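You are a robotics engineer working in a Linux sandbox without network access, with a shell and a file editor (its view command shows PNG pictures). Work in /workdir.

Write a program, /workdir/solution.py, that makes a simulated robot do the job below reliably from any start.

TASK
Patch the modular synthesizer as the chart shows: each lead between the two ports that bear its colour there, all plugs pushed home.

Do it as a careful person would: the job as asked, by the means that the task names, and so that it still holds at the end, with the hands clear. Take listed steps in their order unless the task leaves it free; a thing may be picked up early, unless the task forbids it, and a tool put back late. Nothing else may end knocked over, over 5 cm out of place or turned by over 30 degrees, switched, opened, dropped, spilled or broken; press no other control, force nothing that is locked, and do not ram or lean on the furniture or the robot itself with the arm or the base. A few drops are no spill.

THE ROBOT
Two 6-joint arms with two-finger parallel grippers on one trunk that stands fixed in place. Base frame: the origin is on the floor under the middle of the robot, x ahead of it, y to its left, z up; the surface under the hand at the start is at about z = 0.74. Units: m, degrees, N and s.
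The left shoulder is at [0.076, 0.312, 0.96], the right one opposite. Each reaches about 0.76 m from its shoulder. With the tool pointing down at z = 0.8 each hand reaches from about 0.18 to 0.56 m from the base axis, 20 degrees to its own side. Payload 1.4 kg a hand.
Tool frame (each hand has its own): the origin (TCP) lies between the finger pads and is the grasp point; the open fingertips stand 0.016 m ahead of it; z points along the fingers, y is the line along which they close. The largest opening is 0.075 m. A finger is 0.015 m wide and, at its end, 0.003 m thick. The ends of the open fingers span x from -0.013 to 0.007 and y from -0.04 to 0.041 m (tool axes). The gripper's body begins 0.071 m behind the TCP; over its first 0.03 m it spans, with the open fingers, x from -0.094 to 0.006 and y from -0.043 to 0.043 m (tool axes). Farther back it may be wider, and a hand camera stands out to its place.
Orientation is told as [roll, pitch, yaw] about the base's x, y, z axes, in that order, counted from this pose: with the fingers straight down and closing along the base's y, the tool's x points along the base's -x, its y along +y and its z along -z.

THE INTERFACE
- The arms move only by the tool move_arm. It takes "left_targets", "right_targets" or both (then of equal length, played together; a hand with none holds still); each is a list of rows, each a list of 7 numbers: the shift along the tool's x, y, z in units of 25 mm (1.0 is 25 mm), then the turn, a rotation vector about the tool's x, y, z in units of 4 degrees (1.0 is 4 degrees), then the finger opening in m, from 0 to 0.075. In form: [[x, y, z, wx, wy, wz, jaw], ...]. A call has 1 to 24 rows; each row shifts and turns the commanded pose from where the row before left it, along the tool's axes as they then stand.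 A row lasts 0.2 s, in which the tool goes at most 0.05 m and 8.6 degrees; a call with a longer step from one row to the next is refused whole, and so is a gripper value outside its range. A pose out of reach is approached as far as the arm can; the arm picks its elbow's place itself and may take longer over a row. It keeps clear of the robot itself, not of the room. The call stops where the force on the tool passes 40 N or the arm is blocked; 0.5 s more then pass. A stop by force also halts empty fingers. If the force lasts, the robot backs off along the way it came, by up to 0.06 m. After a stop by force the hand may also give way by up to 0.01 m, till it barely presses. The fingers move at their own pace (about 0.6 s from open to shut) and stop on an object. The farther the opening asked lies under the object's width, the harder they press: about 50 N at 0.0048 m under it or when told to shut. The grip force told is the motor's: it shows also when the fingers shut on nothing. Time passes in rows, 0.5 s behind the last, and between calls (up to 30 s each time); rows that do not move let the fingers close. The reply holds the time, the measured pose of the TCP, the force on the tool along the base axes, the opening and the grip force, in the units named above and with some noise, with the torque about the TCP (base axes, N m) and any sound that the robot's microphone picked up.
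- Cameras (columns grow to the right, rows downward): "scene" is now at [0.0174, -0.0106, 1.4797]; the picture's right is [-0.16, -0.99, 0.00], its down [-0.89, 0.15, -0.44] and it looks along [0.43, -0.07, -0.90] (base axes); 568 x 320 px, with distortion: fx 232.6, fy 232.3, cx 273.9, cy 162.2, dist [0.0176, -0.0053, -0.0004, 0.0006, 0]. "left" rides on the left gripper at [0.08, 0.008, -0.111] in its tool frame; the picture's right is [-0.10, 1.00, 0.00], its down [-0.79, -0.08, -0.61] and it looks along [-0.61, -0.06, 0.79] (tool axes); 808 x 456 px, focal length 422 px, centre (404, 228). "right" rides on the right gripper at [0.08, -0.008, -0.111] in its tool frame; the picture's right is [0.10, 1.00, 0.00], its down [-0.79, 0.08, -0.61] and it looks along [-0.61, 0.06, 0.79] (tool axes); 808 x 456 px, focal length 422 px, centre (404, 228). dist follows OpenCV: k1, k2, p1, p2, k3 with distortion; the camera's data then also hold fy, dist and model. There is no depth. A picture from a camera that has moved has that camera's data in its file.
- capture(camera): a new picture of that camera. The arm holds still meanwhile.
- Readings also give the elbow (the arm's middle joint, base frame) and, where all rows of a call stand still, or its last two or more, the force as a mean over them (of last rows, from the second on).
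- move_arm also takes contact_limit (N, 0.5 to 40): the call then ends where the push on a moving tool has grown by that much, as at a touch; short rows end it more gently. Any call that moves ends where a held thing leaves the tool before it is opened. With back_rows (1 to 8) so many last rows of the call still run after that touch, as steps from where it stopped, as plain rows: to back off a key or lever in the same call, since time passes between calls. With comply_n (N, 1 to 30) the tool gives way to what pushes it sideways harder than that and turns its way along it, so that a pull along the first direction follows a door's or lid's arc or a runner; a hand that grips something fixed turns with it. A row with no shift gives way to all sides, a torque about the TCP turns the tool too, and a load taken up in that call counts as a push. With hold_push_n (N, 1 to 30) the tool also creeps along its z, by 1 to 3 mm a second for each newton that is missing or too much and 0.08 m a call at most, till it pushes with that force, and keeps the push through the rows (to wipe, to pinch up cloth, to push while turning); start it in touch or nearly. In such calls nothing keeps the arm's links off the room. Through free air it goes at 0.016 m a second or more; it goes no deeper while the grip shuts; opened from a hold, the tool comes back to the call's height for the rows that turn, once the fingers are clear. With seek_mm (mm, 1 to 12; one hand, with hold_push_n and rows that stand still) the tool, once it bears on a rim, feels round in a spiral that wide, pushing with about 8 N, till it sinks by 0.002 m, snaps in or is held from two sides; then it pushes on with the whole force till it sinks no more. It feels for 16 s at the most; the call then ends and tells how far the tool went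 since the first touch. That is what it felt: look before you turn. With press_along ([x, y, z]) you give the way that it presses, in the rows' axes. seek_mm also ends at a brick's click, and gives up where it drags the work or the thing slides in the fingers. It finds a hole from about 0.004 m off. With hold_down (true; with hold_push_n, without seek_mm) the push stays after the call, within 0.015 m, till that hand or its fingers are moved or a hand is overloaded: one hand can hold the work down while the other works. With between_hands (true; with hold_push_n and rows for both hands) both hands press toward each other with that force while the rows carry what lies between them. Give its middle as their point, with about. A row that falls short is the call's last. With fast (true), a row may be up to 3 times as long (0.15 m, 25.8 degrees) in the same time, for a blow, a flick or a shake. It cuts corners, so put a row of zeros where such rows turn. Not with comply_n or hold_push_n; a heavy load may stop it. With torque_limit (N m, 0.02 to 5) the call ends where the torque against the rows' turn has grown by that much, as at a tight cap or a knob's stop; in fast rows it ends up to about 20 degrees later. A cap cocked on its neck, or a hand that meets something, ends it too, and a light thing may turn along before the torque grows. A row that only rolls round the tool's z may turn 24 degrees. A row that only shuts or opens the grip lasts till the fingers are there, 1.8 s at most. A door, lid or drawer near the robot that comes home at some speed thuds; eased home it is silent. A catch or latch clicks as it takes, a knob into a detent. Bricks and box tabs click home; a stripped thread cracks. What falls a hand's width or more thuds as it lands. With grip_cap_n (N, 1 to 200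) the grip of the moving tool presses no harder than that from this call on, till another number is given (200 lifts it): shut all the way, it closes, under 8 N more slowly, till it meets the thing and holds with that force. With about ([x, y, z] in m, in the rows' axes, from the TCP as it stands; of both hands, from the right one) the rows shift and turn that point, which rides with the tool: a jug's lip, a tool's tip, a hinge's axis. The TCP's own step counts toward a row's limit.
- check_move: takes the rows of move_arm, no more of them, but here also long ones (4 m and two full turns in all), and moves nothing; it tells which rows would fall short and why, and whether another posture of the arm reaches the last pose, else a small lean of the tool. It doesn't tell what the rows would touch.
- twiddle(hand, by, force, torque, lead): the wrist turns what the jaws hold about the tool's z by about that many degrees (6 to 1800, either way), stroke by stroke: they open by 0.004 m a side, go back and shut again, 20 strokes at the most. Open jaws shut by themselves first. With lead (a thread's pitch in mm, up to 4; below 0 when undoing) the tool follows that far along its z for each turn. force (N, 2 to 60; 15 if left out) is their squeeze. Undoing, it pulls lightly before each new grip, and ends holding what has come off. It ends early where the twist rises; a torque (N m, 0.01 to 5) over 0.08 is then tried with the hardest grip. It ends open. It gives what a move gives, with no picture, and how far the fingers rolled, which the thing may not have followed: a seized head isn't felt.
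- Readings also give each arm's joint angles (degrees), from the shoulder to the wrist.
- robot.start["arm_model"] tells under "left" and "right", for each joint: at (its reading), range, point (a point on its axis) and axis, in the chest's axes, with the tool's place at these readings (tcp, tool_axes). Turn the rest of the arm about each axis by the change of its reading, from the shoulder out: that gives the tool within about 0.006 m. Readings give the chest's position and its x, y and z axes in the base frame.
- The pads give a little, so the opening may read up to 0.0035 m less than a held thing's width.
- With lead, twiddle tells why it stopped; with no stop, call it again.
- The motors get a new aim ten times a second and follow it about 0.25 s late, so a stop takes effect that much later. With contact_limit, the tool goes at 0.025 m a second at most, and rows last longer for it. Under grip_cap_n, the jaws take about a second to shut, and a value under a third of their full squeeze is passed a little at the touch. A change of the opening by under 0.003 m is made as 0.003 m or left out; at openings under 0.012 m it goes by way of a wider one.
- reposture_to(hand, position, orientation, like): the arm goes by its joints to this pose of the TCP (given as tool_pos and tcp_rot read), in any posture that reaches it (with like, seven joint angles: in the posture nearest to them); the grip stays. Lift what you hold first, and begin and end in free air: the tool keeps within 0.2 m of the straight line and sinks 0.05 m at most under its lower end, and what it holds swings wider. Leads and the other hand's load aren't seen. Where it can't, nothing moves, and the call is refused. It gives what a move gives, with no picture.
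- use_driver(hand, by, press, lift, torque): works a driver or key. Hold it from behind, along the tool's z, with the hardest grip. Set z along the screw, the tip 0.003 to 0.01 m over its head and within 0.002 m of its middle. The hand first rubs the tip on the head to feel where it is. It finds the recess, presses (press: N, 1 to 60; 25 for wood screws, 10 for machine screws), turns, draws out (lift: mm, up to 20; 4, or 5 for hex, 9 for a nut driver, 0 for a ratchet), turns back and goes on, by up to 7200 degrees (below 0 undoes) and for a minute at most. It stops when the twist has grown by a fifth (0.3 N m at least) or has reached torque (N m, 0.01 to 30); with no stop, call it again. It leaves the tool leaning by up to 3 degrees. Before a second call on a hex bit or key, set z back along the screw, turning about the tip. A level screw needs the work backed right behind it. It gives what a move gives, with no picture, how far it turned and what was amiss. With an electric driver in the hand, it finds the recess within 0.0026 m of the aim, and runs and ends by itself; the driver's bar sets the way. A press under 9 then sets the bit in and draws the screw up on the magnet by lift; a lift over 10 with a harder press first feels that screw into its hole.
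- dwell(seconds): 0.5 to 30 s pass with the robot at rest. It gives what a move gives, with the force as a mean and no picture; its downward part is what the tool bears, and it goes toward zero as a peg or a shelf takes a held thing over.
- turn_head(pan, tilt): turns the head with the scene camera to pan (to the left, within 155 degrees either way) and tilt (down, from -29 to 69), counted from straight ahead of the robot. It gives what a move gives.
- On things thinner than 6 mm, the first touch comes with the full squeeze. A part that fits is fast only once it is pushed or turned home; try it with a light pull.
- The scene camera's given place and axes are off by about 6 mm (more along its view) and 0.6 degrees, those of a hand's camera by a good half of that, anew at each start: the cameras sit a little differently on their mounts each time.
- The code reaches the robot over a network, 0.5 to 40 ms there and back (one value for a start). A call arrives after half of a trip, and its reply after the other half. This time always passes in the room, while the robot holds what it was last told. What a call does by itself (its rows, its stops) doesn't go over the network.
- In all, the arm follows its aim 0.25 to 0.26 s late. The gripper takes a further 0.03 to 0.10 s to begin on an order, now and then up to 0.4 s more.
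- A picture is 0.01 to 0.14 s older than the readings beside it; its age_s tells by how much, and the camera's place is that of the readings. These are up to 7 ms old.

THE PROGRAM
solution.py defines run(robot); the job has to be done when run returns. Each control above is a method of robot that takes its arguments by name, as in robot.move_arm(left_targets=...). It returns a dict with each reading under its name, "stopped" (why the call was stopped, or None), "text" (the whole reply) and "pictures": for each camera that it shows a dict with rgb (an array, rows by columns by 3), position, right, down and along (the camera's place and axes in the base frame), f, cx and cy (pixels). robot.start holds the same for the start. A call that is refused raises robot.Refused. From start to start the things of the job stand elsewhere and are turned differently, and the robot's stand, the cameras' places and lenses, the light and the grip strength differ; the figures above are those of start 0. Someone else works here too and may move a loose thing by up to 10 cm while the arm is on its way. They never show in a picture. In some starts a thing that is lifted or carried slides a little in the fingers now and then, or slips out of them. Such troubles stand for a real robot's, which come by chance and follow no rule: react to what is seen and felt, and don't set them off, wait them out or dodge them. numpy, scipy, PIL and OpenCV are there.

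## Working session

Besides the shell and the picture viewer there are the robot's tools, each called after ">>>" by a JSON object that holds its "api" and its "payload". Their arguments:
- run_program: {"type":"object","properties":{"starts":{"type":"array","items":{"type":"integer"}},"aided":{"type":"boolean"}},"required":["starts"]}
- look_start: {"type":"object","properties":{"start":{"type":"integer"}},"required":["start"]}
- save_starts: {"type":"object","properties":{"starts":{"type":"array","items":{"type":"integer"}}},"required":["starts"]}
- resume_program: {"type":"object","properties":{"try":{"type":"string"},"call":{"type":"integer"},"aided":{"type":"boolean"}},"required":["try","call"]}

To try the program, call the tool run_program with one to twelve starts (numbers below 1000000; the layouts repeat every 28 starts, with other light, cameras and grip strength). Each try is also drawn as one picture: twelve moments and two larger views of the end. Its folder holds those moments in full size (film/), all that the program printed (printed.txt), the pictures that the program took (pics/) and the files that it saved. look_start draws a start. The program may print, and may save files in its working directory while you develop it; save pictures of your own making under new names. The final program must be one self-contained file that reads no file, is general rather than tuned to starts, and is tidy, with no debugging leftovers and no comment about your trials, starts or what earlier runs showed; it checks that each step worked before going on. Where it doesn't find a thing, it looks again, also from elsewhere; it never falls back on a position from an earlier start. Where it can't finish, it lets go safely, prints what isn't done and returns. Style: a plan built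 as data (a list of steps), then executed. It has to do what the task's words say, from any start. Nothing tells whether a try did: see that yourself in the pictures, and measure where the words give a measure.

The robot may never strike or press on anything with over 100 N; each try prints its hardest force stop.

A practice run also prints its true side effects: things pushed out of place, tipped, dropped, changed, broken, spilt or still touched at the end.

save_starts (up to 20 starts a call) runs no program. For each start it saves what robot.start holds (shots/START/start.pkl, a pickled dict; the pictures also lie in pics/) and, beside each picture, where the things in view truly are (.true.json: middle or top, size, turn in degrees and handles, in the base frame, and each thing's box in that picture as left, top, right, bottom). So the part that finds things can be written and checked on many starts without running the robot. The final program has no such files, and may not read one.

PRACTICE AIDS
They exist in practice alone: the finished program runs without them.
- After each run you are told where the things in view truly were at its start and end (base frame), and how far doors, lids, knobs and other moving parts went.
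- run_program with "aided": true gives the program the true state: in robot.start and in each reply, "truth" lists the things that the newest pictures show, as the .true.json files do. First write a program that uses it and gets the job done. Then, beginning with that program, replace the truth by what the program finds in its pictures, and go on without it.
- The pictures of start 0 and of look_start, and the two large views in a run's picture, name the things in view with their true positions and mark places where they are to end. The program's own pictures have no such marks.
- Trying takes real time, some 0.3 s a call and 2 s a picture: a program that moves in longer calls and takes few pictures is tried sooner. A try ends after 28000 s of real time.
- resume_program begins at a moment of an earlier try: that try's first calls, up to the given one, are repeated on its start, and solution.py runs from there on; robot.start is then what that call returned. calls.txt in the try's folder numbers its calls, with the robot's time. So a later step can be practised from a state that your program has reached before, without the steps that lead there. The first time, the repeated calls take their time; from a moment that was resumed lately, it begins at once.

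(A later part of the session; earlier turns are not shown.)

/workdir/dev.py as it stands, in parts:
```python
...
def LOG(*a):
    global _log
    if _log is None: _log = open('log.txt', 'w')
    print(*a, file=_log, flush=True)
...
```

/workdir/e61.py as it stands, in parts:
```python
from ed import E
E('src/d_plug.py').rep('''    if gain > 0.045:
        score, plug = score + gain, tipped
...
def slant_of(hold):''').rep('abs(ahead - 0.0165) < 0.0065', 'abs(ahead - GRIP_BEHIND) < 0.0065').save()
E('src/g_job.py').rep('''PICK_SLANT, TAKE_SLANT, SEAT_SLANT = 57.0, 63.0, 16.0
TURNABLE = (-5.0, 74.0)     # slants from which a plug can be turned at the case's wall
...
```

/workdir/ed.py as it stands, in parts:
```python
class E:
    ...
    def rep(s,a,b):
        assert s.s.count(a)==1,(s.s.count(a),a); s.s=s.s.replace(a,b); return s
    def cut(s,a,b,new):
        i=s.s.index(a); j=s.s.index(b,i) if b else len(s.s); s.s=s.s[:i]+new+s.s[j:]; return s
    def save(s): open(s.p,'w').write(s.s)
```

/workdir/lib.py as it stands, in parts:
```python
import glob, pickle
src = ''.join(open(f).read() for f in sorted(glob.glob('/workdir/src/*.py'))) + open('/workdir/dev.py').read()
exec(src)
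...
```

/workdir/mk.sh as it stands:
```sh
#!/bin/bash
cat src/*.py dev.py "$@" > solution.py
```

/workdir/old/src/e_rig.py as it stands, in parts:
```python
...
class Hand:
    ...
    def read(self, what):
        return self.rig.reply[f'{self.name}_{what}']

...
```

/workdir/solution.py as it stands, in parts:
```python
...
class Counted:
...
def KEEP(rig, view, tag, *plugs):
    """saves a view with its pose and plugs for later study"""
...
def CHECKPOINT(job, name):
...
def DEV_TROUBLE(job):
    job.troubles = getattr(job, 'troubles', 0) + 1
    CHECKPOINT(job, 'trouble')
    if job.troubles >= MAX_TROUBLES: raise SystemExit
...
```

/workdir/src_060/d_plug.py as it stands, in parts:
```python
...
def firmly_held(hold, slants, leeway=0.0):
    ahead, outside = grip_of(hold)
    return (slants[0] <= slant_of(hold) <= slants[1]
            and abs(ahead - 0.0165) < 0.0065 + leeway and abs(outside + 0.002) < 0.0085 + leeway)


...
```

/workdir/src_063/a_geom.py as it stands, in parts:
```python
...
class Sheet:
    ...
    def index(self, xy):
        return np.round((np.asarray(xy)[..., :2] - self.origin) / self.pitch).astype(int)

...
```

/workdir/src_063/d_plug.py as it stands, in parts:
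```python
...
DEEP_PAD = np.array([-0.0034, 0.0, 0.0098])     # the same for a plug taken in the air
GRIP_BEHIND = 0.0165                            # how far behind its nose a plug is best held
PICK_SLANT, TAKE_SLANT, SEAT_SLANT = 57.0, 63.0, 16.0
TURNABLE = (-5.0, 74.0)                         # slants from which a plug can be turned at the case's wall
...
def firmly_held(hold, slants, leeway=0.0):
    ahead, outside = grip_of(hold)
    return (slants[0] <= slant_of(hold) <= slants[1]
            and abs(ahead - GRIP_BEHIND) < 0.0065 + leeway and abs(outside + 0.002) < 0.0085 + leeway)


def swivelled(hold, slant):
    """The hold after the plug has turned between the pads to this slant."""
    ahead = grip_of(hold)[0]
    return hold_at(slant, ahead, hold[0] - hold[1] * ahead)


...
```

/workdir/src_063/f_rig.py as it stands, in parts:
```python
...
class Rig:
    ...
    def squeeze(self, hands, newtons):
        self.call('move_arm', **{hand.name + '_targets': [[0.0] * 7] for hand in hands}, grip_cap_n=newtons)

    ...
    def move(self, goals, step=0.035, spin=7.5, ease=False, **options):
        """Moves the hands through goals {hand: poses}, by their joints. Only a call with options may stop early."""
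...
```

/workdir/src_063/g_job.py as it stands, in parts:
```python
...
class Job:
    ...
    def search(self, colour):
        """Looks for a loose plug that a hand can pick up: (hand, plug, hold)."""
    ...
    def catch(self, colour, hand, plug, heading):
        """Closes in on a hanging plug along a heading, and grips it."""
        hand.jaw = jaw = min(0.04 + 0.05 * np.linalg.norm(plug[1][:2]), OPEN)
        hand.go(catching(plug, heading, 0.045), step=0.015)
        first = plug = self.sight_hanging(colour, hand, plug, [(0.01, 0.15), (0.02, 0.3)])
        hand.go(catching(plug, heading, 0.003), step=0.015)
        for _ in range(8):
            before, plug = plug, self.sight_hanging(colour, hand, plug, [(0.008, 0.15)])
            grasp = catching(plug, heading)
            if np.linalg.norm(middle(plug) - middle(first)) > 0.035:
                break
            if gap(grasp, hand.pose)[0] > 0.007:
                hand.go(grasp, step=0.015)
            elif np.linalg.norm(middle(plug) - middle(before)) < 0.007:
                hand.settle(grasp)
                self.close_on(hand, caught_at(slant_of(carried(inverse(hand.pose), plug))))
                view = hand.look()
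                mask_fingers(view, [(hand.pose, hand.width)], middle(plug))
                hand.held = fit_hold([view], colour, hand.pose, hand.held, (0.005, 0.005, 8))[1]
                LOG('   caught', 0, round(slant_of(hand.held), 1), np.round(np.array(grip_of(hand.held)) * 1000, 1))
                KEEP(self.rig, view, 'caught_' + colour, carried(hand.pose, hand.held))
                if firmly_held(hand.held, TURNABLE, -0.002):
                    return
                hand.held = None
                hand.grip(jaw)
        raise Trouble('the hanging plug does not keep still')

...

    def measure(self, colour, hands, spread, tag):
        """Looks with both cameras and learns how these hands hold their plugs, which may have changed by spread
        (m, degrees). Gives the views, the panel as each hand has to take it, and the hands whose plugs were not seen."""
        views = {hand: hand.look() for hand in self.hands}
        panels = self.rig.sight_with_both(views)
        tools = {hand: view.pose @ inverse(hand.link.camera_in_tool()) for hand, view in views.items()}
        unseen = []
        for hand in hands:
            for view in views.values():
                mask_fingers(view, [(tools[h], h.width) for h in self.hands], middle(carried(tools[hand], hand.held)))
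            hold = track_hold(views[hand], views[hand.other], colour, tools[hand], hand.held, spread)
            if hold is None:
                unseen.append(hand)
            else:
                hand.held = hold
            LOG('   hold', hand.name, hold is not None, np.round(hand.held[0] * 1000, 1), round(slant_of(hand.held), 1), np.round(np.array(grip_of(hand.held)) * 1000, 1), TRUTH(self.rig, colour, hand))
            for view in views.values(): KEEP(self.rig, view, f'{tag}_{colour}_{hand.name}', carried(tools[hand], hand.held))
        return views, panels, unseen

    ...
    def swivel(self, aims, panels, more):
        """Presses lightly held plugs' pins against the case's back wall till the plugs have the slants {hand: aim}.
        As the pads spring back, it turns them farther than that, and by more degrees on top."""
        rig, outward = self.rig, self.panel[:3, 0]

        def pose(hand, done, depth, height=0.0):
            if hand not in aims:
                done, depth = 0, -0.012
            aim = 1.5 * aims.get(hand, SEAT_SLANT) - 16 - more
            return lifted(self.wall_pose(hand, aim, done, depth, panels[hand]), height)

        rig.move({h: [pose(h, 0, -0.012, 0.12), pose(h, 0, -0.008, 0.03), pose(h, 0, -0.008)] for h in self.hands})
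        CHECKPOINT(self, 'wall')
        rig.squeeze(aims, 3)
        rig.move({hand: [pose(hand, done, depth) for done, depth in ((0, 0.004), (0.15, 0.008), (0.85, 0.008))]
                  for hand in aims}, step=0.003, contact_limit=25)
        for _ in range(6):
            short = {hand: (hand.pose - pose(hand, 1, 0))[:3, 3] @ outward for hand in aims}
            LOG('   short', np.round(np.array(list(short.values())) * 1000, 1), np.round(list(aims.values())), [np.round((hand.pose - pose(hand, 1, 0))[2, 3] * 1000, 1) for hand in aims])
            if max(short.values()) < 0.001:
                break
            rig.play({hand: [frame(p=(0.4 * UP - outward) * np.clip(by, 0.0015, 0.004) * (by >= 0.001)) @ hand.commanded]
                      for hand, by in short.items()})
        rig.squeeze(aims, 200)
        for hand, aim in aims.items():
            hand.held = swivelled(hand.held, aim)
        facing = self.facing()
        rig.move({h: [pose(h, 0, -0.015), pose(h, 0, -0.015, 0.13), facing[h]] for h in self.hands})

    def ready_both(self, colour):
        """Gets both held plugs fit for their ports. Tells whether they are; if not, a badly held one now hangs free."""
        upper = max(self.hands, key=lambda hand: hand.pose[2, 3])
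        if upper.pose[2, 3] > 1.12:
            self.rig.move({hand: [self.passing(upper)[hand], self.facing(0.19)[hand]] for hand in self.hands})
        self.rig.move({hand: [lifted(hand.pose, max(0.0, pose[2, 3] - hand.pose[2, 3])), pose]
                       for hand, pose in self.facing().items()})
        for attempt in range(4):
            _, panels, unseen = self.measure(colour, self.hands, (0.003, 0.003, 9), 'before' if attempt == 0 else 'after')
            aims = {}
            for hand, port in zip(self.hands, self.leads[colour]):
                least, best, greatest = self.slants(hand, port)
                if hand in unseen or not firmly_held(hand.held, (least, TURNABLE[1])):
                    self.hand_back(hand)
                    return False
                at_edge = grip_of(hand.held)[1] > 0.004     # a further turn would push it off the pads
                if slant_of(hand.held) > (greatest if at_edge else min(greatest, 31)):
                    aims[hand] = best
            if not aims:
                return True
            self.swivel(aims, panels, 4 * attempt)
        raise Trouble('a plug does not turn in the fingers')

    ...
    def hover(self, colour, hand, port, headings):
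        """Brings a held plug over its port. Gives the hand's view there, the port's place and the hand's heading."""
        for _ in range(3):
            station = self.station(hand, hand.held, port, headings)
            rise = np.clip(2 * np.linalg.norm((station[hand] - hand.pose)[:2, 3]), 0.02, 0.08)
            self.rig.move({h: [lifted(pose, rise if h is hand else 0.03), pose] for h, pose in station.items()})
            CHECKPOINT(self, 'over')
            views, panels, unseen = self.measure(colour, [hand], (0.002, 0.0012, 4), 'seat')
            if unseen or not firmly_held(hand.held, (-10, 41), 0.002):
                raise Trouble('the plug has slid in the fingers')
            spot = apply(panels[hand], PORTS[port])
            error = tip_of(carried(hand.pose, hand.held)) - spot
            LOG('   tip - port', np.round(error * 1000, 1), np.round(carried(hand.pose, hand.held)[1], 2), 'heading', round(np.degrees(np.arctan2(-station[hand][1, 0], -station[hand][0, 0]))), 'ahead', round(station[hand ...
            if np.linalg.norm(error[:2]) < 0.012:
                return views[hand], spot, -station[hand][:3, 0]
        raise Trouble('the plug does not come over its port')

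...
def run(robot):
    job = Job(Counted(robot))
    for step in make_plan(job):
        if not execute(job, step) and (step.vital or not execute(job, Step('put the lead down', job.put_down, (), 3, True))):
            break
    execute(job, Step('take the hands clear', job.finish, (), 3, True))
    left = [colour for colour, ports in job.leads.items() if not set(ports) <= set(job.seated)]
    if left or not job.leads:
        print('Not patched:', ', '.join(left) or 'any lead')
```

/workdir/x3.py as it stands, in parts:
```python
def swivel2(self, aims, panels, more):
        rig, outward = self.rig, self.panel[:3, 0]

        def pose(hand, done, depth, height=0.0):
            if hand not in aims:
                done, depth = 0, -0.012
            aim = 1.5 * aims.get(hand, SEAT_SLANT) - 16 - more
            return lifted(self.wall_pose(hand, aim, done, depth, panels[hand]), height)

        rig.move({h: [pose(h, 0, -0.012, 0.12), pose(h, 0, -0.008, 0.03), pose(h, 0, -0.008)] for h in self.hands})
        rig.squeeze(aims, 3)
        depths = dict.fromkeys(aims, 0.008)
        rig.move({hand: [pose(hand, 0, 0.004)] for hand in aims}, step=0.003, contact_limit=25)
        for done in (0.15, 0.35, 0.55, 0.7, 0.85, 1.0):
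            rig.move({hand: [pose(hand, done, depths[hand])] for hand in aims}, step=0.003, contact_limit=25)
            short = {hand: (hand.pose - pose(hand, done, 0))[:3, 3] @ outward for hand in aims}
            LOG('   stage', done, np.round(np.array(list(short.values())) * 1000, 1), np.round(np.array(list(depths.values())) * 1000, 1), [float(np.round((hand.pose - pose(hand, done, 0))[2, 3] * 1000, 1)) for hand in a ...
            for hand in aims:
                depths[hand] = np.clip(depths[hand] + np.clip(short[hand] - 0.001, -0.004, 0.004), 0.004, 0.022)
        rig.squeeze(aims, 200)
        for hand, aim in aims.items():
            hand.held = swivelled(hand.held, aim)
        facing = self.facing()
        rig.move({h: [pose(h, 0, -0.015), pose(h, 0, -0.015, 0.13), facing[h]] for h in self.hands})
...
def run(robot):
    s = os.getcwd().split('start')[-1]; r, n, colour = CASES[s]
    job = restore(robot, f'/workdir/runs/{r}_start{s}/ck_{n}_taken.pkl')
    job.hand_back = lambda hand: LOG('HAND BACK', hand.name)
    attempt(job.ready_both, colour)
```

```bash
cd /workdir && cat > e66.py <<'E'
from ed import E
E('src/g_job.py').cut('''        rig.move({hand: [pose(hand, done, depth) for done, depth in ((0, 0.004), (0.15, 0.008), (0.85, 0.008))]''','''        rig.squeeze(aims, 200)
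''','''        rig.move({hand: [pose(hand, 0, 0.004)] for hand in aims}, step=0.003, contact_limit=25)
        depths = dict.fromkeys(aims, 0.008)
        for done in (0.15, 0.35, 0.55, 0.7, 0.85, 1, 1, 1):
            rig.move({hand: [pose(hand, done, depth)] for hand, depth in depths.items()}, step=0.003, contact_limit=25)
            lags = {hand: (hand.pose - pose(hand, done, 0))[:3, 3] @ outward for hand in depths}
            LOG('   stage', done, np.round(np.array(list(lags.values())) * 1000, 1), np.round(np.array(list(depths.values())) * 1000, 1), np.round(list(aims.values())))
            depths = {hand: np.clip(depths[hand] + np.clip(lag - 0.001, -0.004, 0.004), 0.004, 0.026)
                      for hand, lag in lags.items() if done < 1 or lag > 0.002}
            if not depths:
                break
''').rep('''aim = 1.5 * aims.get(hand, SEAT_SLANT) - 16 - more''','''aim = 1.5 * aims.get(hand, SEAT_SLANT) - 20 - more''').rep('''        As the pads spring back, it turns them farther than that, and by more degrees on top."""''','''        As the pads spring back, it turns them farther than that, and by more degrees on top. The soft arms are
        sent the deeper into the wall the more they lag."""''').rep('''                if firmly_held(hand.held, TURNABLE, -0.002):
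''','''                turned = swivelled(hand.held, SEAT_SLANT)
                if firmly_held(hand.held, TURNABLE, -0.002) and firmly_held(turned, TURNABLE, -0.0005):
''').save()
E('src/d_plug.py').rep('''GRIP_BEHIND = 0.0165                            # how far behind its nose a plug is best held''','''GRIP_BEHIND = 0.017                             # how far behind its nose a plug is taken in the air''').rep('abs(ahead - GRIP_BEHIND) < 0.0065','abs(ahead - 0.0165) < 0.0065').save()
E
python3 e66.py; python3 - <<'E'
s=open('/workdir/x3.py').read(); open('/workdir/x3.py','w').write('\n'+s[s.index('CASES'):])
E
./mk.sh x3.py; sed -n '/def swivel(self/,/def ready_both/p' src/g_job.py | cut -c1-125
```

```text
    def swivel(self, aims, panels, more):
        """Presses lightly held plugs' pins against the case's back wall till the plugs have the slants {hand: aim}.
        As the pads spring back, it turns them farther than that, and by more degrees on top. The soft arms are
        sent the deeper into the wall the more they lag."""
        rig, outward = self.rig, self.panel[:3, 0]

        def pose(hand, done, depth, height=0.0):
            if hand not in aims:
                done, depth = 0, -0.012
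            aim = 1.5 * aims.get(hand, SEAT_SLANT) - 20 - more
            return lifted(self.wall_pose(hand, aim, done, depth, panels[hand]), height)

        rig.move({h: [pose(h, 0, -0.012, 0.12), pose(h, 0, -0.008, 0.03), pose(h, 0, -0.008)] for h in self.hands})
        CHECKPOINT(self, 'wall')
        rig.squeeze(aims, 3)
        rig.move({hand: [pose(hand, 0, 0.004)] for hand in aims}, step=0.003, contact_limit=25)
        depths = dict.fromkeys(aims, 0.008)
        for done in (0.15, 0.35, 0.55, 0.7, 0.85, 1, 1, 1):
            rig.move({hand: [pose(hand, done, depth)] for hand, depth in depths.items()}, step=0.003, contact_limit=25)
            lags = {hand: (hand.pose - pose(hand, done, 0))[:3, 3] @ outward for hand in depths}
            LOG('   stage', done, np.round(np.array(list(lags.values())) * 1000, 1), np.round(np.array(list(depths.values()))
            depths = {hand: np.clip(depths[hand] + np.clip(lag - 0.001, -0.004, 0.004), 0.004, 0.026)
                      for hand, lag in lags.items() if done < 1 or lag > 0.002}
            if not depths:
                break
        rig.squeeze(aims, 200)
        for hand, aim in aims.items():
            hand.held = swivelled(hand.held, aim)
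        facing = self.facing()
        rig.move({h: [pose(h, 0, -0.015), pose(h, 0, -0.015, 0.13), facing[h]] for h in self.hands})

    def ready_both(self, colour):
```

>>> {"api": "resume_program", "payload": {"try": "063_start600021", "call": 68}}

```text
start 600021: the program crashed; ended at 100 s after 6 calls; force stops 0; side effects: red patch a is still touched; red patch b is still touched; red patch is still touched; picture: runs/066_start600021/film.png
truly, at the start (base frame, m): red patch lead middle [0.373, 0.334, 0.751]; red plug middle [0.346, 0.24, 0.754], turned 27.0 degrees; red plug middle [0.384, 0.236, 0.754], turned 85.0 degrees; orange patch lead middle [0.445, 0.328, 0.751]; orange plug middle [0.418, 0.234, 0.754], turned 34.0 degrees; orange plug middle [0.456, 0.23, 0.754], turned 157.0 degrees; yellow patch lead middle [0.414, -0.415, 0.751]; yellow plug middle [0.389, -0.319, 0.754], turned 95.0 degrees; yellow plug middle [0.427, -0.317, 0.754], turned 147.0 degrees; green patch lead middle [0.484, -0.411, 0.751]; green plug middle [0.459, -0.315, 0.754], turned 168.0 degrees; green plug middle [0.497, -0.313, 0.754], turned 24.0 degrees; blue patch lead middle [0.302, 0.34, 0.751]; blue plug middle [0.275, 0.246, 0.754], turned 33.0 degrees; blue plug middle [0.312, 0.242, 0.754], turned 45.0 degrees; purple patch lead middle [0.274, -0.423, 0.751]
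truly, at the end (base frame, m): red patch lead middle [0.549, 0.001, 0.793]; red plug middle [0.494, 0.072, 0.785], turned -179.0 degrees; red plug middle [0.513, -0.098, 0.784], turned 87.0 degrees; orange plug middle [0.418, 0.233, 0.754], turned 125.0 degrees; orange plug middle [0.456, 0.23, 0.754], turned 162.0 degrees; yellow patch lead middle [0.414, -0.415, 0.751]; yellow plug middle [0.389, -0.319, 0.754], turned 95.0 degrees; yellow plug middle [0.427, -0.317, 0.754], turned 147.0 degrees; green patch lead middle [0.484, -0.411, 0.751]; green plug middle [0.459, -0.315, 0.754], turned 168.0 degrees; green plug middle [0.497, -0.313, 0.754], turned 24.0 degrees; blue patch lead middle [0.302, 0.34, 0.751]; blue plug middle [0.275, 0.246, 0.754], turned 152.0 degrees; blue plug middle [0.312, 0.242, 0.754], turned 150.0 degrees; purple plug middle [0.25, -0.328, 0.754], turned 95.0 degrees; purple plug middle [0.288, -0.325, 0.754], turned 147.0 degrees
Traceback (most recent call last):
  File "solution.py", line 1995, in run
    attempt(job.ready_both, colour)
    ~~~~~~~^^^^^^^^^^^^^^^^^^^^^^^^
  File "solution.py", line 1874, in attempt
    action(*arguments)
    ~~~~~~^^^^^^^^^^^^
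  File "solution.py", line 1611, in ready_both
    self.swivel(aims, panels, 4 * attempt)
    ~~~~~~~~~~~^^^^^^^^^^^^^^^^^^^^^^^^^^^
  File "solution.py", line 1573, in swivel
    CHECKPOINT(self, 'wall')
    ~~~~~~~~~~^^^^^^^^^^^^^^
  File "solution.py", line 1951, in CHECKPOINT
    pickle.dump(st, open(f'ck_{robot.n}_{name}.pkl', 'wb')); LOG('CHECKPOINT', name, robot.n)
    ~~~~~~~~~~~^^^^^^^^^^^^^^^^^^^^^^^^^^^^^^^^^^^^^^^^^^^^
AttributeError: Can't get local object 'run.<locals>.<lambda>'
```

>>> {"api": "resume_program", "payload": {"try": "063_start600039", "call": 223}}

```text
start 600039: the program crashed; ended at 296 s after 6 calls; force stops 0; side effects: yellow patch a is still touched; yellow patch b is still touched; yellow patch is still touched; picture: runs/067_start600039/film.png
truly, at the start (base frame, m): red patch lead middle [0.37, 0.339, 0.751]; red plug middle [0.355, 0.242, 0.754], turned 34.0 degrees; red plug middle [0.393, 0.244, 0.754], turned 92.0 degrees; orange patch lead middle [0.443, 0.342, 0.751]; orange plug middle [0.427, 0.245, 0.754], turned 41.0 degrees; orange plug middle [0.465, 0.246, 0.754], turned 164.0 degrees; yellow patch lead middle [0.391, -0.398, 0.751]; yellow plug middle [0.376, -0.301, 0.754], turned 90.0 degrees; yellow plug middle [0.414, -0.302, 0.754], turned 141.0 degrees; green patch lead middle [0.461, -0.401, 0.751]; green plug middle [0.446, -0.304, 0.754], turned 162.0 degrees; green plug middle [0.484, -0.305, 0.754], turned 19.0 degrees; blue patch lead middle [0.299, 0.337, 0.751]; blue plug middle [0.283, 0.239, 0.754], turned 40.0 degrees; blue plug middle [0.321, 0.241, 0.754], turned 52.0 degrees; purple patch lead middle [0.251, -0.393, 0.751]
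truly, at the end (base frame, m): red patch lead middle [0.425, 0.077, 0.81]; red plug middle [0.369, 0.093, 0.799], turned 155.0 degrees; red plug middle [0.407, 0.033, 0.799], turned 97.0 degrees; orange patch lead middle [0.413, 0.046, 0.822]; orange plug middle [0.405, 0.094, 0.799], turned 150.0 degrees; orange plug middle [0.373, 0.001, 0.799], turned 97.0 degrees; yellow patch lead middle [0.542, -0.024, 0.803]; yellow plug middle [0.511, -0.102, 0.786], turned 4.0 degrees; yellow plug middle [0.504, 0.073, 0.785], turned 107.0 degrees; green patch lead middle [0.461, -0.401, 0.751]; green plug middle [0.446, -0.304, 0.754], turned 169.0 degrees; green plug middle [0.484, -0.305, 0.755], turned 23.0 degrees; blue patch lead middle [0.299, 0.337, 0.751]; blue plug middle [0.283, 0.239, 0.755], turned 13.0 degrees; blue plug middle [0.321, 0.241, 0.754], turned 33.0 degrees; purple patch lead middle [0.251, -0.393, 0.751]
Traceback (most recent call last):
  File "solution.py", line 1995, in run
    attempt(job.ready_both, colour)
    ~~~~~~~^^^^^^^^^^^^^^^^^^^^^^^^
  File "solution.py", line 1874, in attempt
    action(*arguments)
    ~~~~~~^^^^^^^^^^^^
  File "solution.py", line 1611, in ready_both
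    self.swivel(aims, panels, 4 * attempt)
    ~~~~~~~~~~~^^^^^^^^^^^^^^^^^^^^^^^^^^^
  File "solution.py", line 1573, in swivel
    CHECKPOINT(self, 'wall')
    ~~~~~~~~~~^^^^^^^^^^^^^^
  File "solution.py", line 1951, in CHECKPOINT
    pickle.dump(st, open(f'ck_{robot.n}_{name}.pkl', 'wb')); LOG('CHECKPOINT', name, robot.n)
    ~~~~~~~~~~~^^^^^^^^^^^^^^^^^^^^^^^^^^^^^^^^^^^^^^^^^^^^
AttributeError: Can't get local object 'run.<locals>.<lambda>'
```

>>> {"api": "resume_program", "payload": {"try": "059_start599985", "call": 227}}

```text
start 599985: the program crashed; ended at 307 s after 6 calls; force stops 0; side effects: yellow patch a is still touched; yellow patch b is still touched; yellow patch is still touched; picture: runs/068_start599985/film.png
truly, at the start (base frame, m): red patch lead middle [0.349, 0.317, 0.751]; red plug middle [0.344, 0.219, 0.754], turned 39.0 degrees; red plug middle [0.381, 0.224, 0.754], turned 97.0 degrees; orange patch lead middle [0.421, 0.327, 0.751]; orange plug middle [0.415, 0.229, 0.754], turned 46.0 degrees; orange plug middle [0.453, 0.234, 0.754], turned 169.0 degrees; yellow patch lead middle [0.392, -0.439, 0.751]; yellow plug middle [0.374, -0.343, 0.754], turned 91.0 degrees; yellow plug middle [0.412, -0.343, 0.754], turned 143.0 degrees; green patch lead middle [0.462, -0.44, 0.751]; green plug middle [0.444, -0.343, 0.754], turned 164.0 degrees; green plug middle [0.482, -0.344, 0.754], turned 20.0 degrees; blue patch lead middle [0.278, 0.308, 0.751]; blue plug middle [0.273, 0.209, 0.754], turned 46.0 degrees; blue plug middle [0.31, 0.214, 0.754], turned 58.0 degrees; purple patch lead middle [0.252, -0.438, 0.751]
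truly, at the end (base frame, m): red patch lead middle [0.421, 0.052, 0.813]; red plug middle [0.367, 0.082, 0.799], turned 134.0 degrees; red plug middle [0.399, 0.019, 0.799], turned 90.0 degrees; orange patch lead middle [0.426, 0.028, 0.824]; orange plug middle [0.403, 0.08, 0.799], turned 132.0 degrees; orange plug middle [0.361, -0.009, 0.799], turned 78.0 degrees; yellow patch lead middle [0.536, -0.052, 0.79]; yellow plug middle [0.486, -0.128, 0.783], turned 1.0 degrees; yellow plug middle [0.5, 0.052, 0.787], turned 98.0 degrees; green patch lead middle [0.462, -0.44, 0.751]; green plug middle [0.444, -0.343, 0.754], turned 164.0 degrees; green plug middle [0.482, -0.344, 0.754], turned 19.0 degrees; blue patch lead middle [0.278, 0.308, 0.751]; blue plug middle [0.273, 0.209, 0.755], turned 45.0 degrees; blue plug middle [0.31, 0.214, 0.754], turned 44.0 degrees; purple plug middle [0.234, -0.341, 0.754], turned 89.0 degrees
Traceback (most recent call last):
  File "solution.py", line 1995, in run
    attempt(job.ready_both, colour)
    ~~~~~~~^^^^^^^^^^^^^^^^^^^^^^^^
  File "solution.py", line 1874, in attempt
    action(*arguments)
    ~~~~~~^^^^^^^^^^^^
  File "solution.py", line 1611, in ready_both
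    self.swivel(aims, panels, 4 * attempt)
    ~~~~~~~~~~~^^^^^^^^^^^^^^^^^^^^^^^^^^^
  File "solution.py", line 1573, in swivel
    CHECKPOINT(self, 'wall')
    ~~~~~~~~~~^^^^^^^^^^^^^^
  File "solution.py", line 1951, in CHECKPOINT
    pickle.dump(st, open(f'ck_{robot.n}_{name}.pkl', 'wb')); LOG('CHECKPOINT', name, robot.n)
    ~~~~~~~~~~~^^^^^^^^^^^^^^^^^^^^^^^^^^^^^^^^^^^^^^^^^^^^
AttributeError: Can't get local object 'run.<locals>.<lambda>'
```

```bash
cd /workdir && for d in $(ls -d runs/* | tail -3); do echo $d; grep "stage\|short\|hold \|TROUB\|HAND" $d/log.txt | cut -c1-100; done
```

```text
runs/066_start600021
   hold left True [ 6.7 -0.1 21.1] 55.4 [14.   1.4] tilt 43.6 
   hold right True [14.5  0.1 13.7] 62.6 [17.2 -7. ] tilt 50.7 
runs/067_start600039
   hold left True [ 9.7 -0.2 15.8] 61.7 [13.9 -3.2] tilt 50.0 
   hold right True [ 6.7 -0.  20.1] 56.2 [13.4  0.8] tilt 44.2 
runs/068_start599985
   hold left True [10.7 -0.3 19.4] 61.6 [16.5 -0.5] tilt 49.8 
   hold right True [ 8.2 -0.3 20.9] 56.3 [15.1  0.7] tilt 44.7 
```

```bash
cd /workdir && sed -i "s/    job.hand_back = lambda hand:/    Job.hand_back = lambda self, hand:/" x3.py && ./mk.sh x3.py
```

```text
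(no output)
```

>>> {"api": "resume_program", "payload": {"try": "063_start600021", "call": 68}}

```text
start 600021: the program ran to its end; ended at 116 s after 20 calls; force stops 0; side effects: red patch a is still touched; red patch b is still touched; red patch is still touched; picture: runs/069_start600021/film.png
truly, at the start (base frame, m): red patch lead middle [0.373, 0.334, 0.751]; red plug middle [0.346, 0.24, 0.754], turned 27.0 degrees; red plug middle [0.384, 0.236, 0.754], turned 85.0 degrees; orange patch lead middle [0.445, 0.328, 0.751]; orange plug middle [0.418, 0.234, 0.754], turned 34.0 degrees; orange plug middle [0.456, 0.23, 0.754], turned 157.0 degrees; yellow patch lead middle [0.414, -0.415, 0.751]; yellow plug middle [0.389, -0.319, 0.754], turned 95.0 degrees; yellow plug middle [0.427, -0.317, 0.754], turned 147.0 degrees; green patch lead middle [0.484, -0.411, 0.751]; green plug middle [0.459, -0.315, 0.754], turned 168.0 degrees; green plug middle [0.497, -0.313, 0.754], turned 24.0 degrees; blue patch lead middle [0.302, 0.34, 0.751]; blue plug middle [0.275, 0.246, 0.754], turned 33.0 degrees; blue plug middle [0.312, 0.242, 0.754], turned 45.0 degrees; purple patch lead middle [0.274, -0.423, 0.751]
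truly, at the end (base frame, m): red patch lead middle [0.401, -0.025, 0.904]; red plug middle [0.372, 0.06, 0.888], turned 154.0 degrees; red plug middle [0.368, -0.125, 0.894], turned 87.0 degrees; orange patch lead middle [0.445, 0.328, 0.751]; orange plug middle [0.418, 0.233, 0.754], turned 125.0 degrees; orange plug middle [0.456, 0.23, 0.754], turned 162.0 degrees; yellow patch lead middle [0.414, -0.415, 0.751]; yellow plug middle [0.389, -0.319, 0.754], turned 95.0 degrees; yellow plug middle [0.427, -0.317, 0.754], turned 147.0 degrees; green patch lead middle [0.484, -0.411, 0.751]; green plug middle [0.459, -0.315, 0.754], turned 168.0 degrees; green plug middle [0.497, -0.313, 0.754], turned 24.0 degrees; blue patch lead middle [0.302, 0.34, 0.751]; blue plug middle [0.275, 0.246, 0.754], turned 152.0 degrees; blue plug middle [0.312, 0.242, 0.754], turned 150.0 degrees; purple patch lead middle [0.274, -0.423, 0.751]
```

>>> {"api": "resume_program", "payload": {"try": "059_start599985", "call": 227}}

```text
start 599985: the program ran to its end; ended at 324 s after 21 calls; force stops 0; side effects: yellow patch a is still touched; yellow patch b is still touched; yellow patch is still touched; picture: runs/070_start599985/film.png
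truly, at the start (base frame, m): red patch lead middle [0.349, 0.317, 0.751]; red plug middle [0.344, 0.219, 0.754], turned 39.0 degrees; red plug middle [0.381, 0.224, 0.754], turned 97.0 degrees; orange patch lead middle [0.421, 0.327, 0.751]; orange plug middle [0.415, 0.229, 0.754], turned 46.0 degrees; orange plug middle [0.453, 0.234, 0.754], turned 169.0 degrees; yellow patch lead middle [0.392, -0.439, 0.751]; yellow plug middle [0.374, -0.343, 0.754], turned 91.0 degrees; yellow plug middle [0.412, -0.343, 0.754], turned 143.0 degrees; green patch lead middle [0.462, -0.44, 0.751]; green plug middle [0.444, -0.343, 0.754], turned 164.0 degrees; green plug middle [0.482, -0.344, 0.754], turned 20.0 degrees; blue patch lead middle [0.278, 0.308, 0.751]; blue plug middle [0.273, 0.209, 0.754], turned 46.0 degrees; blue plug middle [0.31, 0.214, 0.754], turned 58.0 degrees; purple patch lead middle [0.252, -0.438, 0.751]
truly, at the end (base frame, m): red patch lead middle [0.42, 0.053, 0.814]; red plug middle [0.367, 0.082, 0.799], turned 134.0 degrees; red plug middle [0.399, 0.019, 0.799], turned 90.0 degrees; orange patch lead middle [0.426, 0.028, 0.824]; orange plug middle [0.403, 0.08, 0.799], turned 132.0 degrees; orange plug middle [0.361, -0.009, 0.799], turned 78.0 degrees; yellow patch lead middle [0.392, -0.042, 0.901]; yellow plug middle [0.359, -0.126, 0.888], turned 18.0 degrees; yellow plug middle [0.363, 0.058, 0.892], turned 107.0 degrees; green patch lead middle [0.462, -0.44, 0.751]; green plug middle [0.444, -0.343, 0.754], turned 164.0 degrees; green plug middle [0.482, -0.344, 0.754], turned 19.0 degrees; blue patch lead middle [0.278, 0.308, 0.751]; blue plug middle [0.273, 0.209, 0.755], turned 45.0 degrees; blue plug middle [0.31,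 0.214, 0.754], turned 44.0 degrees; purple patch lead middle [0.252, -0.438, 0.751]
```

```bash
cd /workdir && for d in $(ls -d runs/* | tail -2); do echo $d; grep "stage\|short\|hold \|TROUB\|HAND" $d/log.txt | cut -c1-100; done
```

```text
runs/069_start600021
   hold left True [ 6.8 -0.2 21.2] 55.5 [14.1  1.5] tilt 43.8 
   hold right True [14.3  0.2 13.8] 62.2 [17.1 -6.9] tilt 50.2 
   stage 0.15 [0.9 2.2] [8. 8.] [16. 16.]
   stage 0.35 [3.2 4. ] [7.9 9.2] [16. 16.]
   stage 0.55 [3.  4.5] [10.1 12.1] [16. 16.]
   stage 0.7 [2.3 4.9] [12.1 15.6] [16. 16.]
   stage 0.85 [-1.2  4.8] [13.4 19.5] [16. 16.]
   stage 1 [0.8 3.4] [11.2 23.3] [16. 16.]
   stage 1 [0.6] [25.7] [16. 16.]
   hold left True [-2.5 -0.3 27.6] 18.6 [15.2  3.6] tilt 7.3 
   hold right True [ 3.   0.2 22.5] 22.2 [12.4 -2.5] tilt 10.8 
runs/070_start599985
   hold left True [10.8 -0.2 19.3] 61.8 [16.5 -0.6] tilt 50.2 
   hold right True [ 8.1 -0.3 20.9] 55.8 [15.1  0.6] tilt 44.2 
   stage 0.15 [1.  0.9] [8. 8.] [16. 16.]
   stage 0.35 [4.3 2.5] [8.  7.9] [16. 16.]
   stage 0.55 [6.  1.9] [11.3  9.4] [16. 16.]
   stage 0.7 [4.8 0.5] [15.3 10.3] [16. 16.]
   stage 0.85 [-2.8  0.5] [19.   9.8] [16. 16.]
   stage 1 [-0.   2.7] [15.3  9.3] [16. 16.]
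   stage 1 [2.4] [11.] [16. 16.]
   stage 1 [1.8] [12.4] [16. 16.]
   hold left True [-3.  -0.3 28.7] 15.6 [16.3  3.5] tilt 4.1 
   hold right True [-1.7 -0.4 28. ] 18.3 [15.9  2.9] tilt 6.8 
```

```bash
cd /workdir && python3 - <<'E'
from ed import E
E('src/g_job.py').rep("def measure(self, colour, hands, spread, tag):","def measure(self, colour, hands, spread):").rep("f'{tag}_{colour}_{hand.name}'","f'{\"seat\" if len(hands) == 1 else \"after\"}_{colour}_{hand.name}'").rep(", 'before' if attempt == 0 else 'after')",")").rep("(0.002, 0.0012, 4), 'seat')","(0.002, 0.0012, 4))").save()
E
cat > final.py <<'E'
import glob, re
lines = ''.join(open(f).read() for f in sorted(glob.glob('/workdir/src/*.py'))).split('\n')
dev = re.compile(r'\b(LOG|KEEP|CHECKPOINT|DEV_TROUBLE)\(')
text = '\n'.join(l for l in lines if not dev.search(l)).replace('Counted(robot)', 'robot')
open('/workdir/solution.py', 'w').write(text)
E
python3 final.py; python3 -c "import solution"; python3 -m pyflakes solution.py 2>&1 | head; wc solution.py; awk 'length>120{print FILENAME":"FNR": "length}' solution.py | wc -l; sed -n '18,$p' src/a_geom.py; cat src/b_panel.py | grep -v "LOG("
```

```text
python3.13: No module named pyflakes
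 1864 11224 93235 solution.py
23
# ---------------------------------------------------------------- geometry

def unit(v):
    return v / np.sqrt(np.einsum('...i,...i', v, v) + 1e-20)[..., None]


def turn(rotvec):
    return cv2.Rodrigues(np.asarray(rotvec, float))[0]


def rotvec(R):
    return Rotation.from_matrix(R).as_rotvec()


def frame(R=None, p=(0, 0, 0)):
    T = np.eye(4)
    T[:3, :3] = np.eye(3) if R is None else R
    T[:3, 3] = p
    return T


def inverse(T):
    return frame(T[:3, :3].T, -T[:3, :3].T @ T[:3, 3])


def apply(T, points):
    return np.asarray(points, float) @ T[:3, :3].T + T[:3, 3]


def nudge(x):
    """The small motion given by a shift and a rotation vector."""
    return frame(turn(x[3:6]), x[:3])


def gap(A, B):
    """Distance (m) and angle (degrees) between two poses."""
    return (np.linalg.norm(A[:3, 3] - B[:3, 3]),
            np.degrees(np.linalg.norm(rotvec(A[:3, :3].T @ B[:3, :3]))))


def tool_axes(roll, pitch, yaw):
    angles = Rotation.from_euler('xyz', [roll, pitch, yaw], degrees=True)
    return angles.as_matrix() @ np.diag([-1.0, 1.0, -1.0])


def tool_pose(reply, hand):
    return frame(tool_axes(*reply[hand + '_tcp_rot']), reply[hand + '_tool_pos'])


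class View:
    """A picture with its camera; pose is the best estimate of where the camera truly was."""

    def __init__(self, picture):
        self.rgb = np.ascontiguousarray(picture['rgb'])
        self.gray = cv2.cvtColor(self.rgb, cv2.COLOR_RGB2GRAY).astype(np.float32)
        axes = np.array([picture['right'], picture['down'], picture['along']]).T
        self.told = frame(Rotation.from_matrix(axes).as_matrix(), picture['position'])
        self.pose = self.told.copy()
        self.f = np.array([picture['f'], picture.get('fy', picture['f'])], float)
        self.c = np.array([picture['cx'], picture['cy']], float) - 0.5
        self.dist = np.array(picture['dist'], float) if 'dist' in picture else None
        self.size = np.array(self.gray.shape[::-1])
        self.cast, self.maps = np.array([0.03, 0.08], np.float32), {}
        self.free = self.frame_mask()       # 0 where something hides what is looked for

    def frame_mask(self):
        return np.pad(np.ones(self.size[::-1] - 4, np.float32), 2)

    def pixels(self, local):
        """Pixels of points given in the camera's frame."""
        xy = local[..., :2] / np.maximum(local[..., 2:], 1e-3)
        if self.dist is not None:
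            k1, k2, p1, p2, k3 = self.dist
            xy = np.clip(xy, -2, 2)
            x, y = xy[..., 0], xy[..., 1]
            r2 = x * x + y * y
            k = 1 + r2 * (k1 + r2 * (k2 + r2 * k3))
            xy = np.stack([x * k + 2 * p1 * x * y + p2 * (r2 + 2 * x * x),
                           y * k + p1 * (r2 + 2 * y * y) + 2 * p2 * x * y], -1)
        return xy * self.f + self.c

    def project(self, points):
        return self.pixels(apply(inverse(self.pose), points))

    def inside(self, uv, margin=0):
        return np.all((uv >= margin) & (uv <= self.size - 1 - margin), -1)

    def rays(self, uv):
        xy = (np.asarray(uv, float) - self.c) / self.f
        return np.concatenate([xy, np.ones_like(xy[..., :1])], -1) @ self.pose[:3, :3].T

    def on_level(self, uv, z):
        rays = self.rays(uv)
        return self.pose[:3, 3] + rays * (z - self.pose[2, 3]) / rays[..., 2:]


def sample(image, uv):
    """Bilinear values of an image at pixel places of any shape."""
    flat = np.asarray(uv, np.float32).reshape(-1, 2)
    n = len(flat)
    grid = np.zeros((-(-n // 1024) * 1024, 2), np.float32)
    grid[:n] = flat
    out = cv2.remap(image, grid.reshape(-1, 1024, 2), None, cv2.INTER_LINEAR, borderMode=cv2.BORDER_REPLICATE)
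    return out.reshape((-1,) + image.shape[2:])[:n].reshape(np.shape(uv)[:-1] + image.shape[2:])


class Sheet:
    """A raster on a plane: rows run along the plane's x, columns along its y."""

    def __init__(self, x0, x1, y0, y1, pitch):
        self.origin, self.pitch = np.array([x0, y0]), pitch
        x, y = np.meshgrid(np.arange(x0, x1, pitch), np.arange(y0, y1, pitch), indexing='ij')
        self.points = np.stack([x, y, 0 * x], -1).astype(np.float32)

    def index(self, xy):
        return np.round((np.asarray(xy)[..., :2] - self.origin) / self.pitch).astype(int)

    def place(self, index):
        return self.origin + np.asarray(index) * self.pitch

    def draw(self, view, image, plane_in_camera):
        """The image as it falls on the plane, and where it does."""
        local = apply(plane_in_camera, self.points)
        uv = view.pixels(local).astype(np.float32)
        seen = view.inside(uv) & (local[..., 2] > 0.02)
        return cv2.remap(image, uv, None, cv2.INTER_LINEAR, borderMode=cv2.BORDER_REPLICATE), seen


# ---------------------------------------------------------------- the synthesizer's panel
# Panel frame: the origin is in the middle of the front row of ports, x to the back, y to the left.

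TABLE_Z = 0.74
PANEL_Z = TABLE_Z + 0.048
PORT_PITCH, ROW_PITCH = 0.0304, 0.036
PORTS = {(row, col): np.array([row * ROW_PITCH, (4.5 - col) * PORT_PITCH, 0.0])
         for row in range(2) for col in range(10)}
MODULE_TINTS = np.array([(215, 208, 190), (235, 208, 110), (190, 208, 208), (200, 215, 155), (235, 190, 160)])


def panel_sketch(points):
    """The rough look of the synthesizer from above, at points of the panel frame."""
    x, y = points[..., 0], points[..., 1]
    rgb = np.empty(x.shape + (3,), np.float32)
    rgb[:] = (70, 55, 45)
    face = (x > -0.024) & (x < 0.104) & (abs(y) < 5 * PORT_PITCH)
    rgb[face] = MODULE_TINTS[np.clip((2.5 - y / (2 * PORT_PITCH)).astype(int), 0, 4)][face]
    across = y % PORT_PITCH - PORT_PITCH / 2
    for row, radius in ((0, 0.0057), (ROW_PITCH, 0.0057), (0.075, 0.009)):
        rgb[face & (np.hypot(x - row, across) < radius)] = 55
    return rgb


def opponent(rgb):
    """Log brightness and two colour differences, which a colour cast only shifts."""
    r, g, b = np.moveaxis(np.log(rgb.astype(np.float32) + 12), -1, 0)
    return np.stack([(r + g + b) / 3, 3 * (r - g), 1.5 * (g - b)], -1)


def find_panel_roughly(view):
    """The best match of the sketch in a picture: (score, panel pose)."""
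    sheet = Sheet(0.10, 0.65, -0.42, 0.42, 0.003)
    rgb, _ = sheet.draw(view, view.rgb, inverse(view.pose) @ frame(p=(0, 0, PANEL_Z)))
    look = cv2.GaussianBlur(opponent(rgb), (0, 0), 1.0)
    stamp = Sheet(-0.029, 0.109, -0.162, 0.162, sheet.pitch)
    sketch = cv2.GaussianBlur(opponent(panel_sketch(stamp.points)), (0, 0), 1.0)
    best = (-1.0, None)
    for yaw in np.radians(np.arange(-45, 46, 3)):
        spin = frame(turn(UP * yaw), (0.37, 0, 0)) @ frame(p=(-0.37, 0, 0))
        cells = (apply(spin, sheet.points)[..., :2] - sheet.origin) / sheet.pitch
        turned = cv2.remap(look, cells[..., ::-1].astype(np.float32), None, cv2.INTER_LINEAR,
                           borderMode=cv2.BORDER_REPLICATE)
        _, score, _, (col, row) = cv2.minMaxLoc(cv2.matchTemplate(turned, sketch, cv2.TM_CCOEFF_NORMED))
        if score > best[0]:
            best = (score, spin @ frame(p=(*(sheet.place((row, col)) - stamp.origin), PANEL_Z)))
    return best


def tints_agree(view, in_camera):
    """Whether the modules' tints bear out this pose of the panel. By their print alone they can be mixed up."""
    sheet = Sheet(-0.02, 0.10, -0.15, 0.15, 0.003)
    rgb, seen = sheet.draw(view, view.rgb, in_camera)
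    face = seen & (rgb.max(2) > 0.6 * np.percentile(rgb.max(2)[seen], 80))

    def misfit(modules):
        off = (opponent(rgb) - opponent(panel_sketch(sheet.points + (0, 2 * PORT_PITCH * modules, 0))))[face, 1:]
        return np.minimum(np.linalg.norm(off - np.median(off, 0), axis=1), 0.5).mean()

    return misfit(0) < min(map(misfit, (-2, -1, 1, 2))) + 0.03


def peak(scores):
    """The highest score of a map and its place to a fraction of a cell; no score on the map's rim."""
    _, top, _, (col, row) = cv2.minMaxLoc(scores)
    if not (0 < row < scores.shape[0] - 1 and 0 < col < scores.shape[1] - 1):
        return 0.0, np.zeros(2)
    lines = scores[row - 1:row + 2, col], scores[row, col - 1:col + 2]
    return top, np.array([row, col]) + [(a - c) / min(2 * (a - 2 * b + c), -1e-6) for a, b, c in lines]


def fit_plane_pose(view, guess, points, uv, trust):
    """The plane's pose in the camera from its points and their pixels, and which of them agree."""
    def misses(x, keep=slice(None)):
        return view.pixels(apply(guess @ nudge(x), points[keep])) - uv[keep]

    def solve(keep):
        return least_squares(lambda x: np.r_[misses(x, keep).ravel(), x[:3] * 30, x[3:] * trust], np.zeros(6),
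                             loss='soft_l1', f_scale=0.4, x_scale=[0.01] * 3 + [0.05] * 3).x

    keep = np.linalg.norm(misses(solve(slice(None))), axis=1) < 2.0
    if keep.sum() >= 4:
        x = solve(keep)
        return guess @ nudge(x), np.linalg.norm(misses(x), axis=1) < 1.2
    return guess, keep


class Panel:
    """Follows the panel in the hand cameras' pictures, by its ports and by the print learnt from a clear view."""

    def __init__(self):
        self.sheet = Sheet(-0.055, 0.130, -0.185, 0.185, 0.0005)
        ring = np.min([np.hypot(*np.moveaxis(self.sheet.points[..., :2] - p[:2], -1, 0)) for p in PORTS.values()], 0)
        self.face = cv2.GaussianBlur(np.where(ring < 0.0057, 60, 200).astype(np.float32), (0, 0), 1.2)
        self.marks = [(p[:2], (0.008, 0.008)) for p in PORTS.values()]
        self.learnt = False

    def learn(self, view, in_camera):
        self.face = self.sheet.draw(view, view.gray, in_camera)[0]
        self.marks += [(p[:2] - (0.0125, 0), (0.005, 0.013)) for p in PORTS.values()]
        self.marks += [(np.array([0.095, p[1]]), (0.005, 0.012)) for p in PORTS.values() if p[0] == 0]
        self.marks += [(np.array([-0.022, k * 2 * PORT_PITCH + PORT_PITCH]), (0.005, 0.011)) for k in range(-2, 2)]
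        self.learnt = True

    def match(self, view, in_camera, reach):
        """Marks found within reach of where they are expected: their places and their shifts on the plane."""
        gray, seen = self.sheet.draw(view, view.gray, in_camera)
        margin = int(reach / self.sheet.pitch)
        places, shifts = [], []
        for centre, half in self.marks:
            (r0, c0), (r1, c1) = self.sheet.index(centre - half), self.sheet.index(centre + half) + 1
            if not seen[r0:r1, c0:c1].all():
                continue
            window = gray[r0 - margin:r1 + margin, c0 - margin:c1 + margin]
            score, at = peak(cv2.matchTemplate(window, self.face[r0:r1, c0:c1], cv2.TM_CCOEFF_NORMED))
            if score > (0.7 if self.learnt else 0.55):
                places.append([*centre, 0])
                shifts.append([*((at - margin) * self.sheet.pitch), 0])
        return np.array(places).reshape(-1, 3), np.array(shifts).reshape(-1, 3)

    def locate(self, view, guess, trusted):
        """The panel's pose in the camera and the marks that bear it out; or None. A trusted guess has its tilt right."""
        pose = guess
        for reach in (0.014, 0.006, 0.003):
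            places, shifts = self.match(view, pose, reach)
            if len(places) < 7:
                return None
            apart = np.linalg.norm(shifts[:, None] - shifts[None], axis=2)
            alike = apart < 0.002 + 0.08 * np.linalg.norm(places[:, None] - places[None], axis=2)
            keep = alike.mean(1) > 0.6 * alike.mean(1).max()
            places, uv = places[keep], view.pixels(apply(pose, places + shifts))[keep]
            pose, agree = fit_plane_pose(view, guess if trusted else pose, places, uv, 40 if trusted else 6)
            if agree.sum() < 7:
                return None
        printed = ~np.isin(places[agree, 0], (0, ROW_PITCH))
        return (pose, places[agree]) if (printed.sum() >= 3 or not self.learnt) and tints_agree(view, pose) else None
```

```bash
cd /workdir && awk 'length>120{print FNR": "$0}' solution.py; python3 - <<'E'
import ast,re,collections
s=open('/workdir/solution.py').read(); t=ast.parse(s)
words=collections.Counter(re.findall(r'\w+',s))
for n in ast.walk(t):
    if isinstance(n,(ast.FunctionDef,ast.ClassDef)) and words[n.name]<2: print('unused def',n.name)
    if isinstance(n,ast.FunctionDef):
        st={x.id for x in ast.walk(n) if isinstance(x,ast.Name) and isinstance(x.ctx,ast.Store)}|{a.arg for a in n.args.args}
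        ld={x.id for x in ast.walk(n) if isinstance(x,ast.Name) and isinstance(x.ctx,ast.Load)}
        u=st-ld-{'_','self'}
        if u: print('unused in',n.name,u)
    if isinstance(n,ast.Attribute) and isinstance(n.ctx,ast.Store) and words[n.attr]<2: print('attr',n.attr)
for n in t.body:
    if isinstance(n,ast.Assign):
        for x in ast.walk(n):
            if isinstance(x,ast.Name) and isinstance(x.ctx,ast.Store) and words[x.id]<2: print('unused const',x.id)
E
grep -n "^\s*#\|  # " solution.py | grep -iv "^[0-9]*:# ---\|# ----" | cut -c1-150 | sed -n 1,8p; cat src/e_chart.py | head -24
```

```text
267:         """The panel's pose in the camera and the marks that bear it out; or None. A trusted guess has its tilt right."""
493:         hue = hues(rgb) - view.cast * np.clip((255 - rgb.min(2, keepdims=True)) / 45, 0, 1)     # none on burnt-out white
516:         usual = 1.2 * cv2.GaussianBlur(size, (0, 0), 3) + 0.025 * (cv2.GaussianBlur(view.gray, (0, 0), 4) + 30) + size / 2
546:         rows += [(s * along + side * PIN_RADIUS * across, -side * along, 0.9, 0) for s in (0.0055, 0.0075, 0.0095, 0.0115)]
638:         view.maps[colour] = likeness(view, colour) * np.float32(np.clip(4 * pale.astype(float) / (cv2.medianBlur(pale, 121) + 5.0) - 4.3, 0, 1))
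661:             found.append(climb(merit, plug, sight_axes(view, plug) * [[0.0006], [0.0012], [0.002]], np.diag([0.05, 0.05, 0.02])))
779:     """The hold that the views show, within spreads (m along the plug, m across it, degrees) of an expected one: (score, hold)."""
899:     standing_out = np.linalg.norm(cv2.filter2D(look, -1, disc / disc.sum()) - cv2.filter2D(look, -1, rim / rim.sum()), axis=2)
919:         return {colour: tuple(sorted(leads[colour], key=lambda port: port[::-1])) for colour in LEAD_HUES if colour in leads}
1033:         return self.rig.play({self: [frame(p=np.asarray(by) * (k + 1) / n) @ self.commanded for k in range(n)]}, **options)
1186:         for up, down in ((0, 0), (0.06, 0), (0, 0.06), (0.06, 0.06), (0.12, 0.06), (0.06, 0.12), (0.12, 0.12), (0.2, 0.2)):
1387:         hand.go(*(lifted(grasp, height) for height in (0.03, 0.10, 0.18) if hand.angles(lifted(grasp, height)) is not None))
1419:             raised = [frame(high[:3, :3], (*(here + (high[:3, 3] - here) * share)[:2], max(here[2], 1.13))) for share in (0.2, 0.5, 0.8)]
1420:             holder.go(*[pose for pose in raised if holder.angles(pose, 6.0) is not None][:1], high, step=0.025, ease=True)
1444:         """Comes up to a plug that hangs about a place, and gives it. One that is not there is sought from farther back."""
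1484:         """Lets go of a badly held plug so that it hangs from the other hand. The cord stays slack, as it keeps a kink."""
1487:         axes = tool_axes(0, -TAKE_SLANT, 60 * side) @ turn(UP * np.radians(100 * side if slant_of(hand.held) < -20 else 0))
1506:         (m, degrees). Gives the views, the panel as each hand has to take it, and the hands whose plugs were not seen."""
1605:         options = [{hand: over, hand.other: frame(tool_axes(0, -18, bearing * side), spot + (ahead, -apart * side, 0.09))}
1607:                    for ahead, apart, bearing in WATCHING if ahead <= 0.02 or (heading < 60 and hand.other.held is not None)]
1608:         return options[self.rig.choose(({**o, hand: o[hand] @ ROCKED} for o in options), room=0.002, spare=2.0, index=True)]
1793:         self.rig.move({h: [h.in_reach(lifted(h.pose, np.clip(0.92 - h.pose[2, 3], 0, 0.12)))] for h in self.hands}, step=0.02)
1859:         if not execute(job, step) and (step.vital or not execute(job, Step('put the lead down', job.put_down, (), 3, True))):
81:        self.free = self.frame_mask()       # 0 where something hides what is looked for
147:# Panel frame: the origin is in the middle of the front row of ports, x to the back, y to the left.
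286:FINGER_TIP = np.array([0.006, 0.0013, 0.016])      # the corner that the camera sees, beyond half the opening
455:# A plug is a pair (nose, way): the middle of the barrel's front face and the unit vector toward the pin's tip.
456:# A pair of arrays of them is a batch of guesses.
460:# Hues are (log red/green, log green/blue) beside neutral grey, in full light and in shade.
469:GLARE = {'white': 0.0045, 'yellow': 0.0017, 'green': 0.001}     # light plugs look larger, and so this much nearer (m)
493:        hue = hues(rgb) - view.cast * np.clip((255 - rgb.min(2, keepdims=True)) / 45, 0, 1)     # none on burnt-out white


# ---------------------------------------------------------------- the chart
# Chart frame: like the panel's, of which the chart's diagram is an enlargement; the card leans back.

CHART_SCALE, CHART_LEAN, CHART_FOOT = 1.25, np.radians(60), 0.146
CARD = np.array([(-0.135, -0.205, -0.03), (0.162, 0.205, 0.0)])
DOT_HUES = {'red': (0.98, 0.08), 'orange': (0.53, 0.82), 'yellow': (0.13, 1.05), 'green': (-0.53, 0.45),
            'blue': (-0.42, -0.45), 'purple': (0.27, -0.54)}


def chart_pose(x, y, yaw):
    axes = turn(UP * yaw) @ turn((0, -CHART_LEAN, 0))
    return frame(axes, np.array([x, y, TABLE_Z]) + axes[:, 0] * CHART_FOOT)


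def chart_sketch(points):
    """The rough look of the chart's diagram, whatever its leads are."""
    x, y = points[..., 0] / CHART_SCALE, points[..., 1] / CHART_SCALE
    rgb = np.empty(x.shape + (3,), np.float32)
    rgb[:] = (220, 212, 190)
    inset = np.minimum(0.065 - abs(x - 0.040), 5 * PORT_PITCH - abs(y))
    rgb[inset > 0] = MODULE_TINTS[np.clip((2.5 - y / (2 * PORT_PITCH)).astype(int), 0, 4)][inset > 0]
    rgb[abs(inset) < 0.0012] = 60
```

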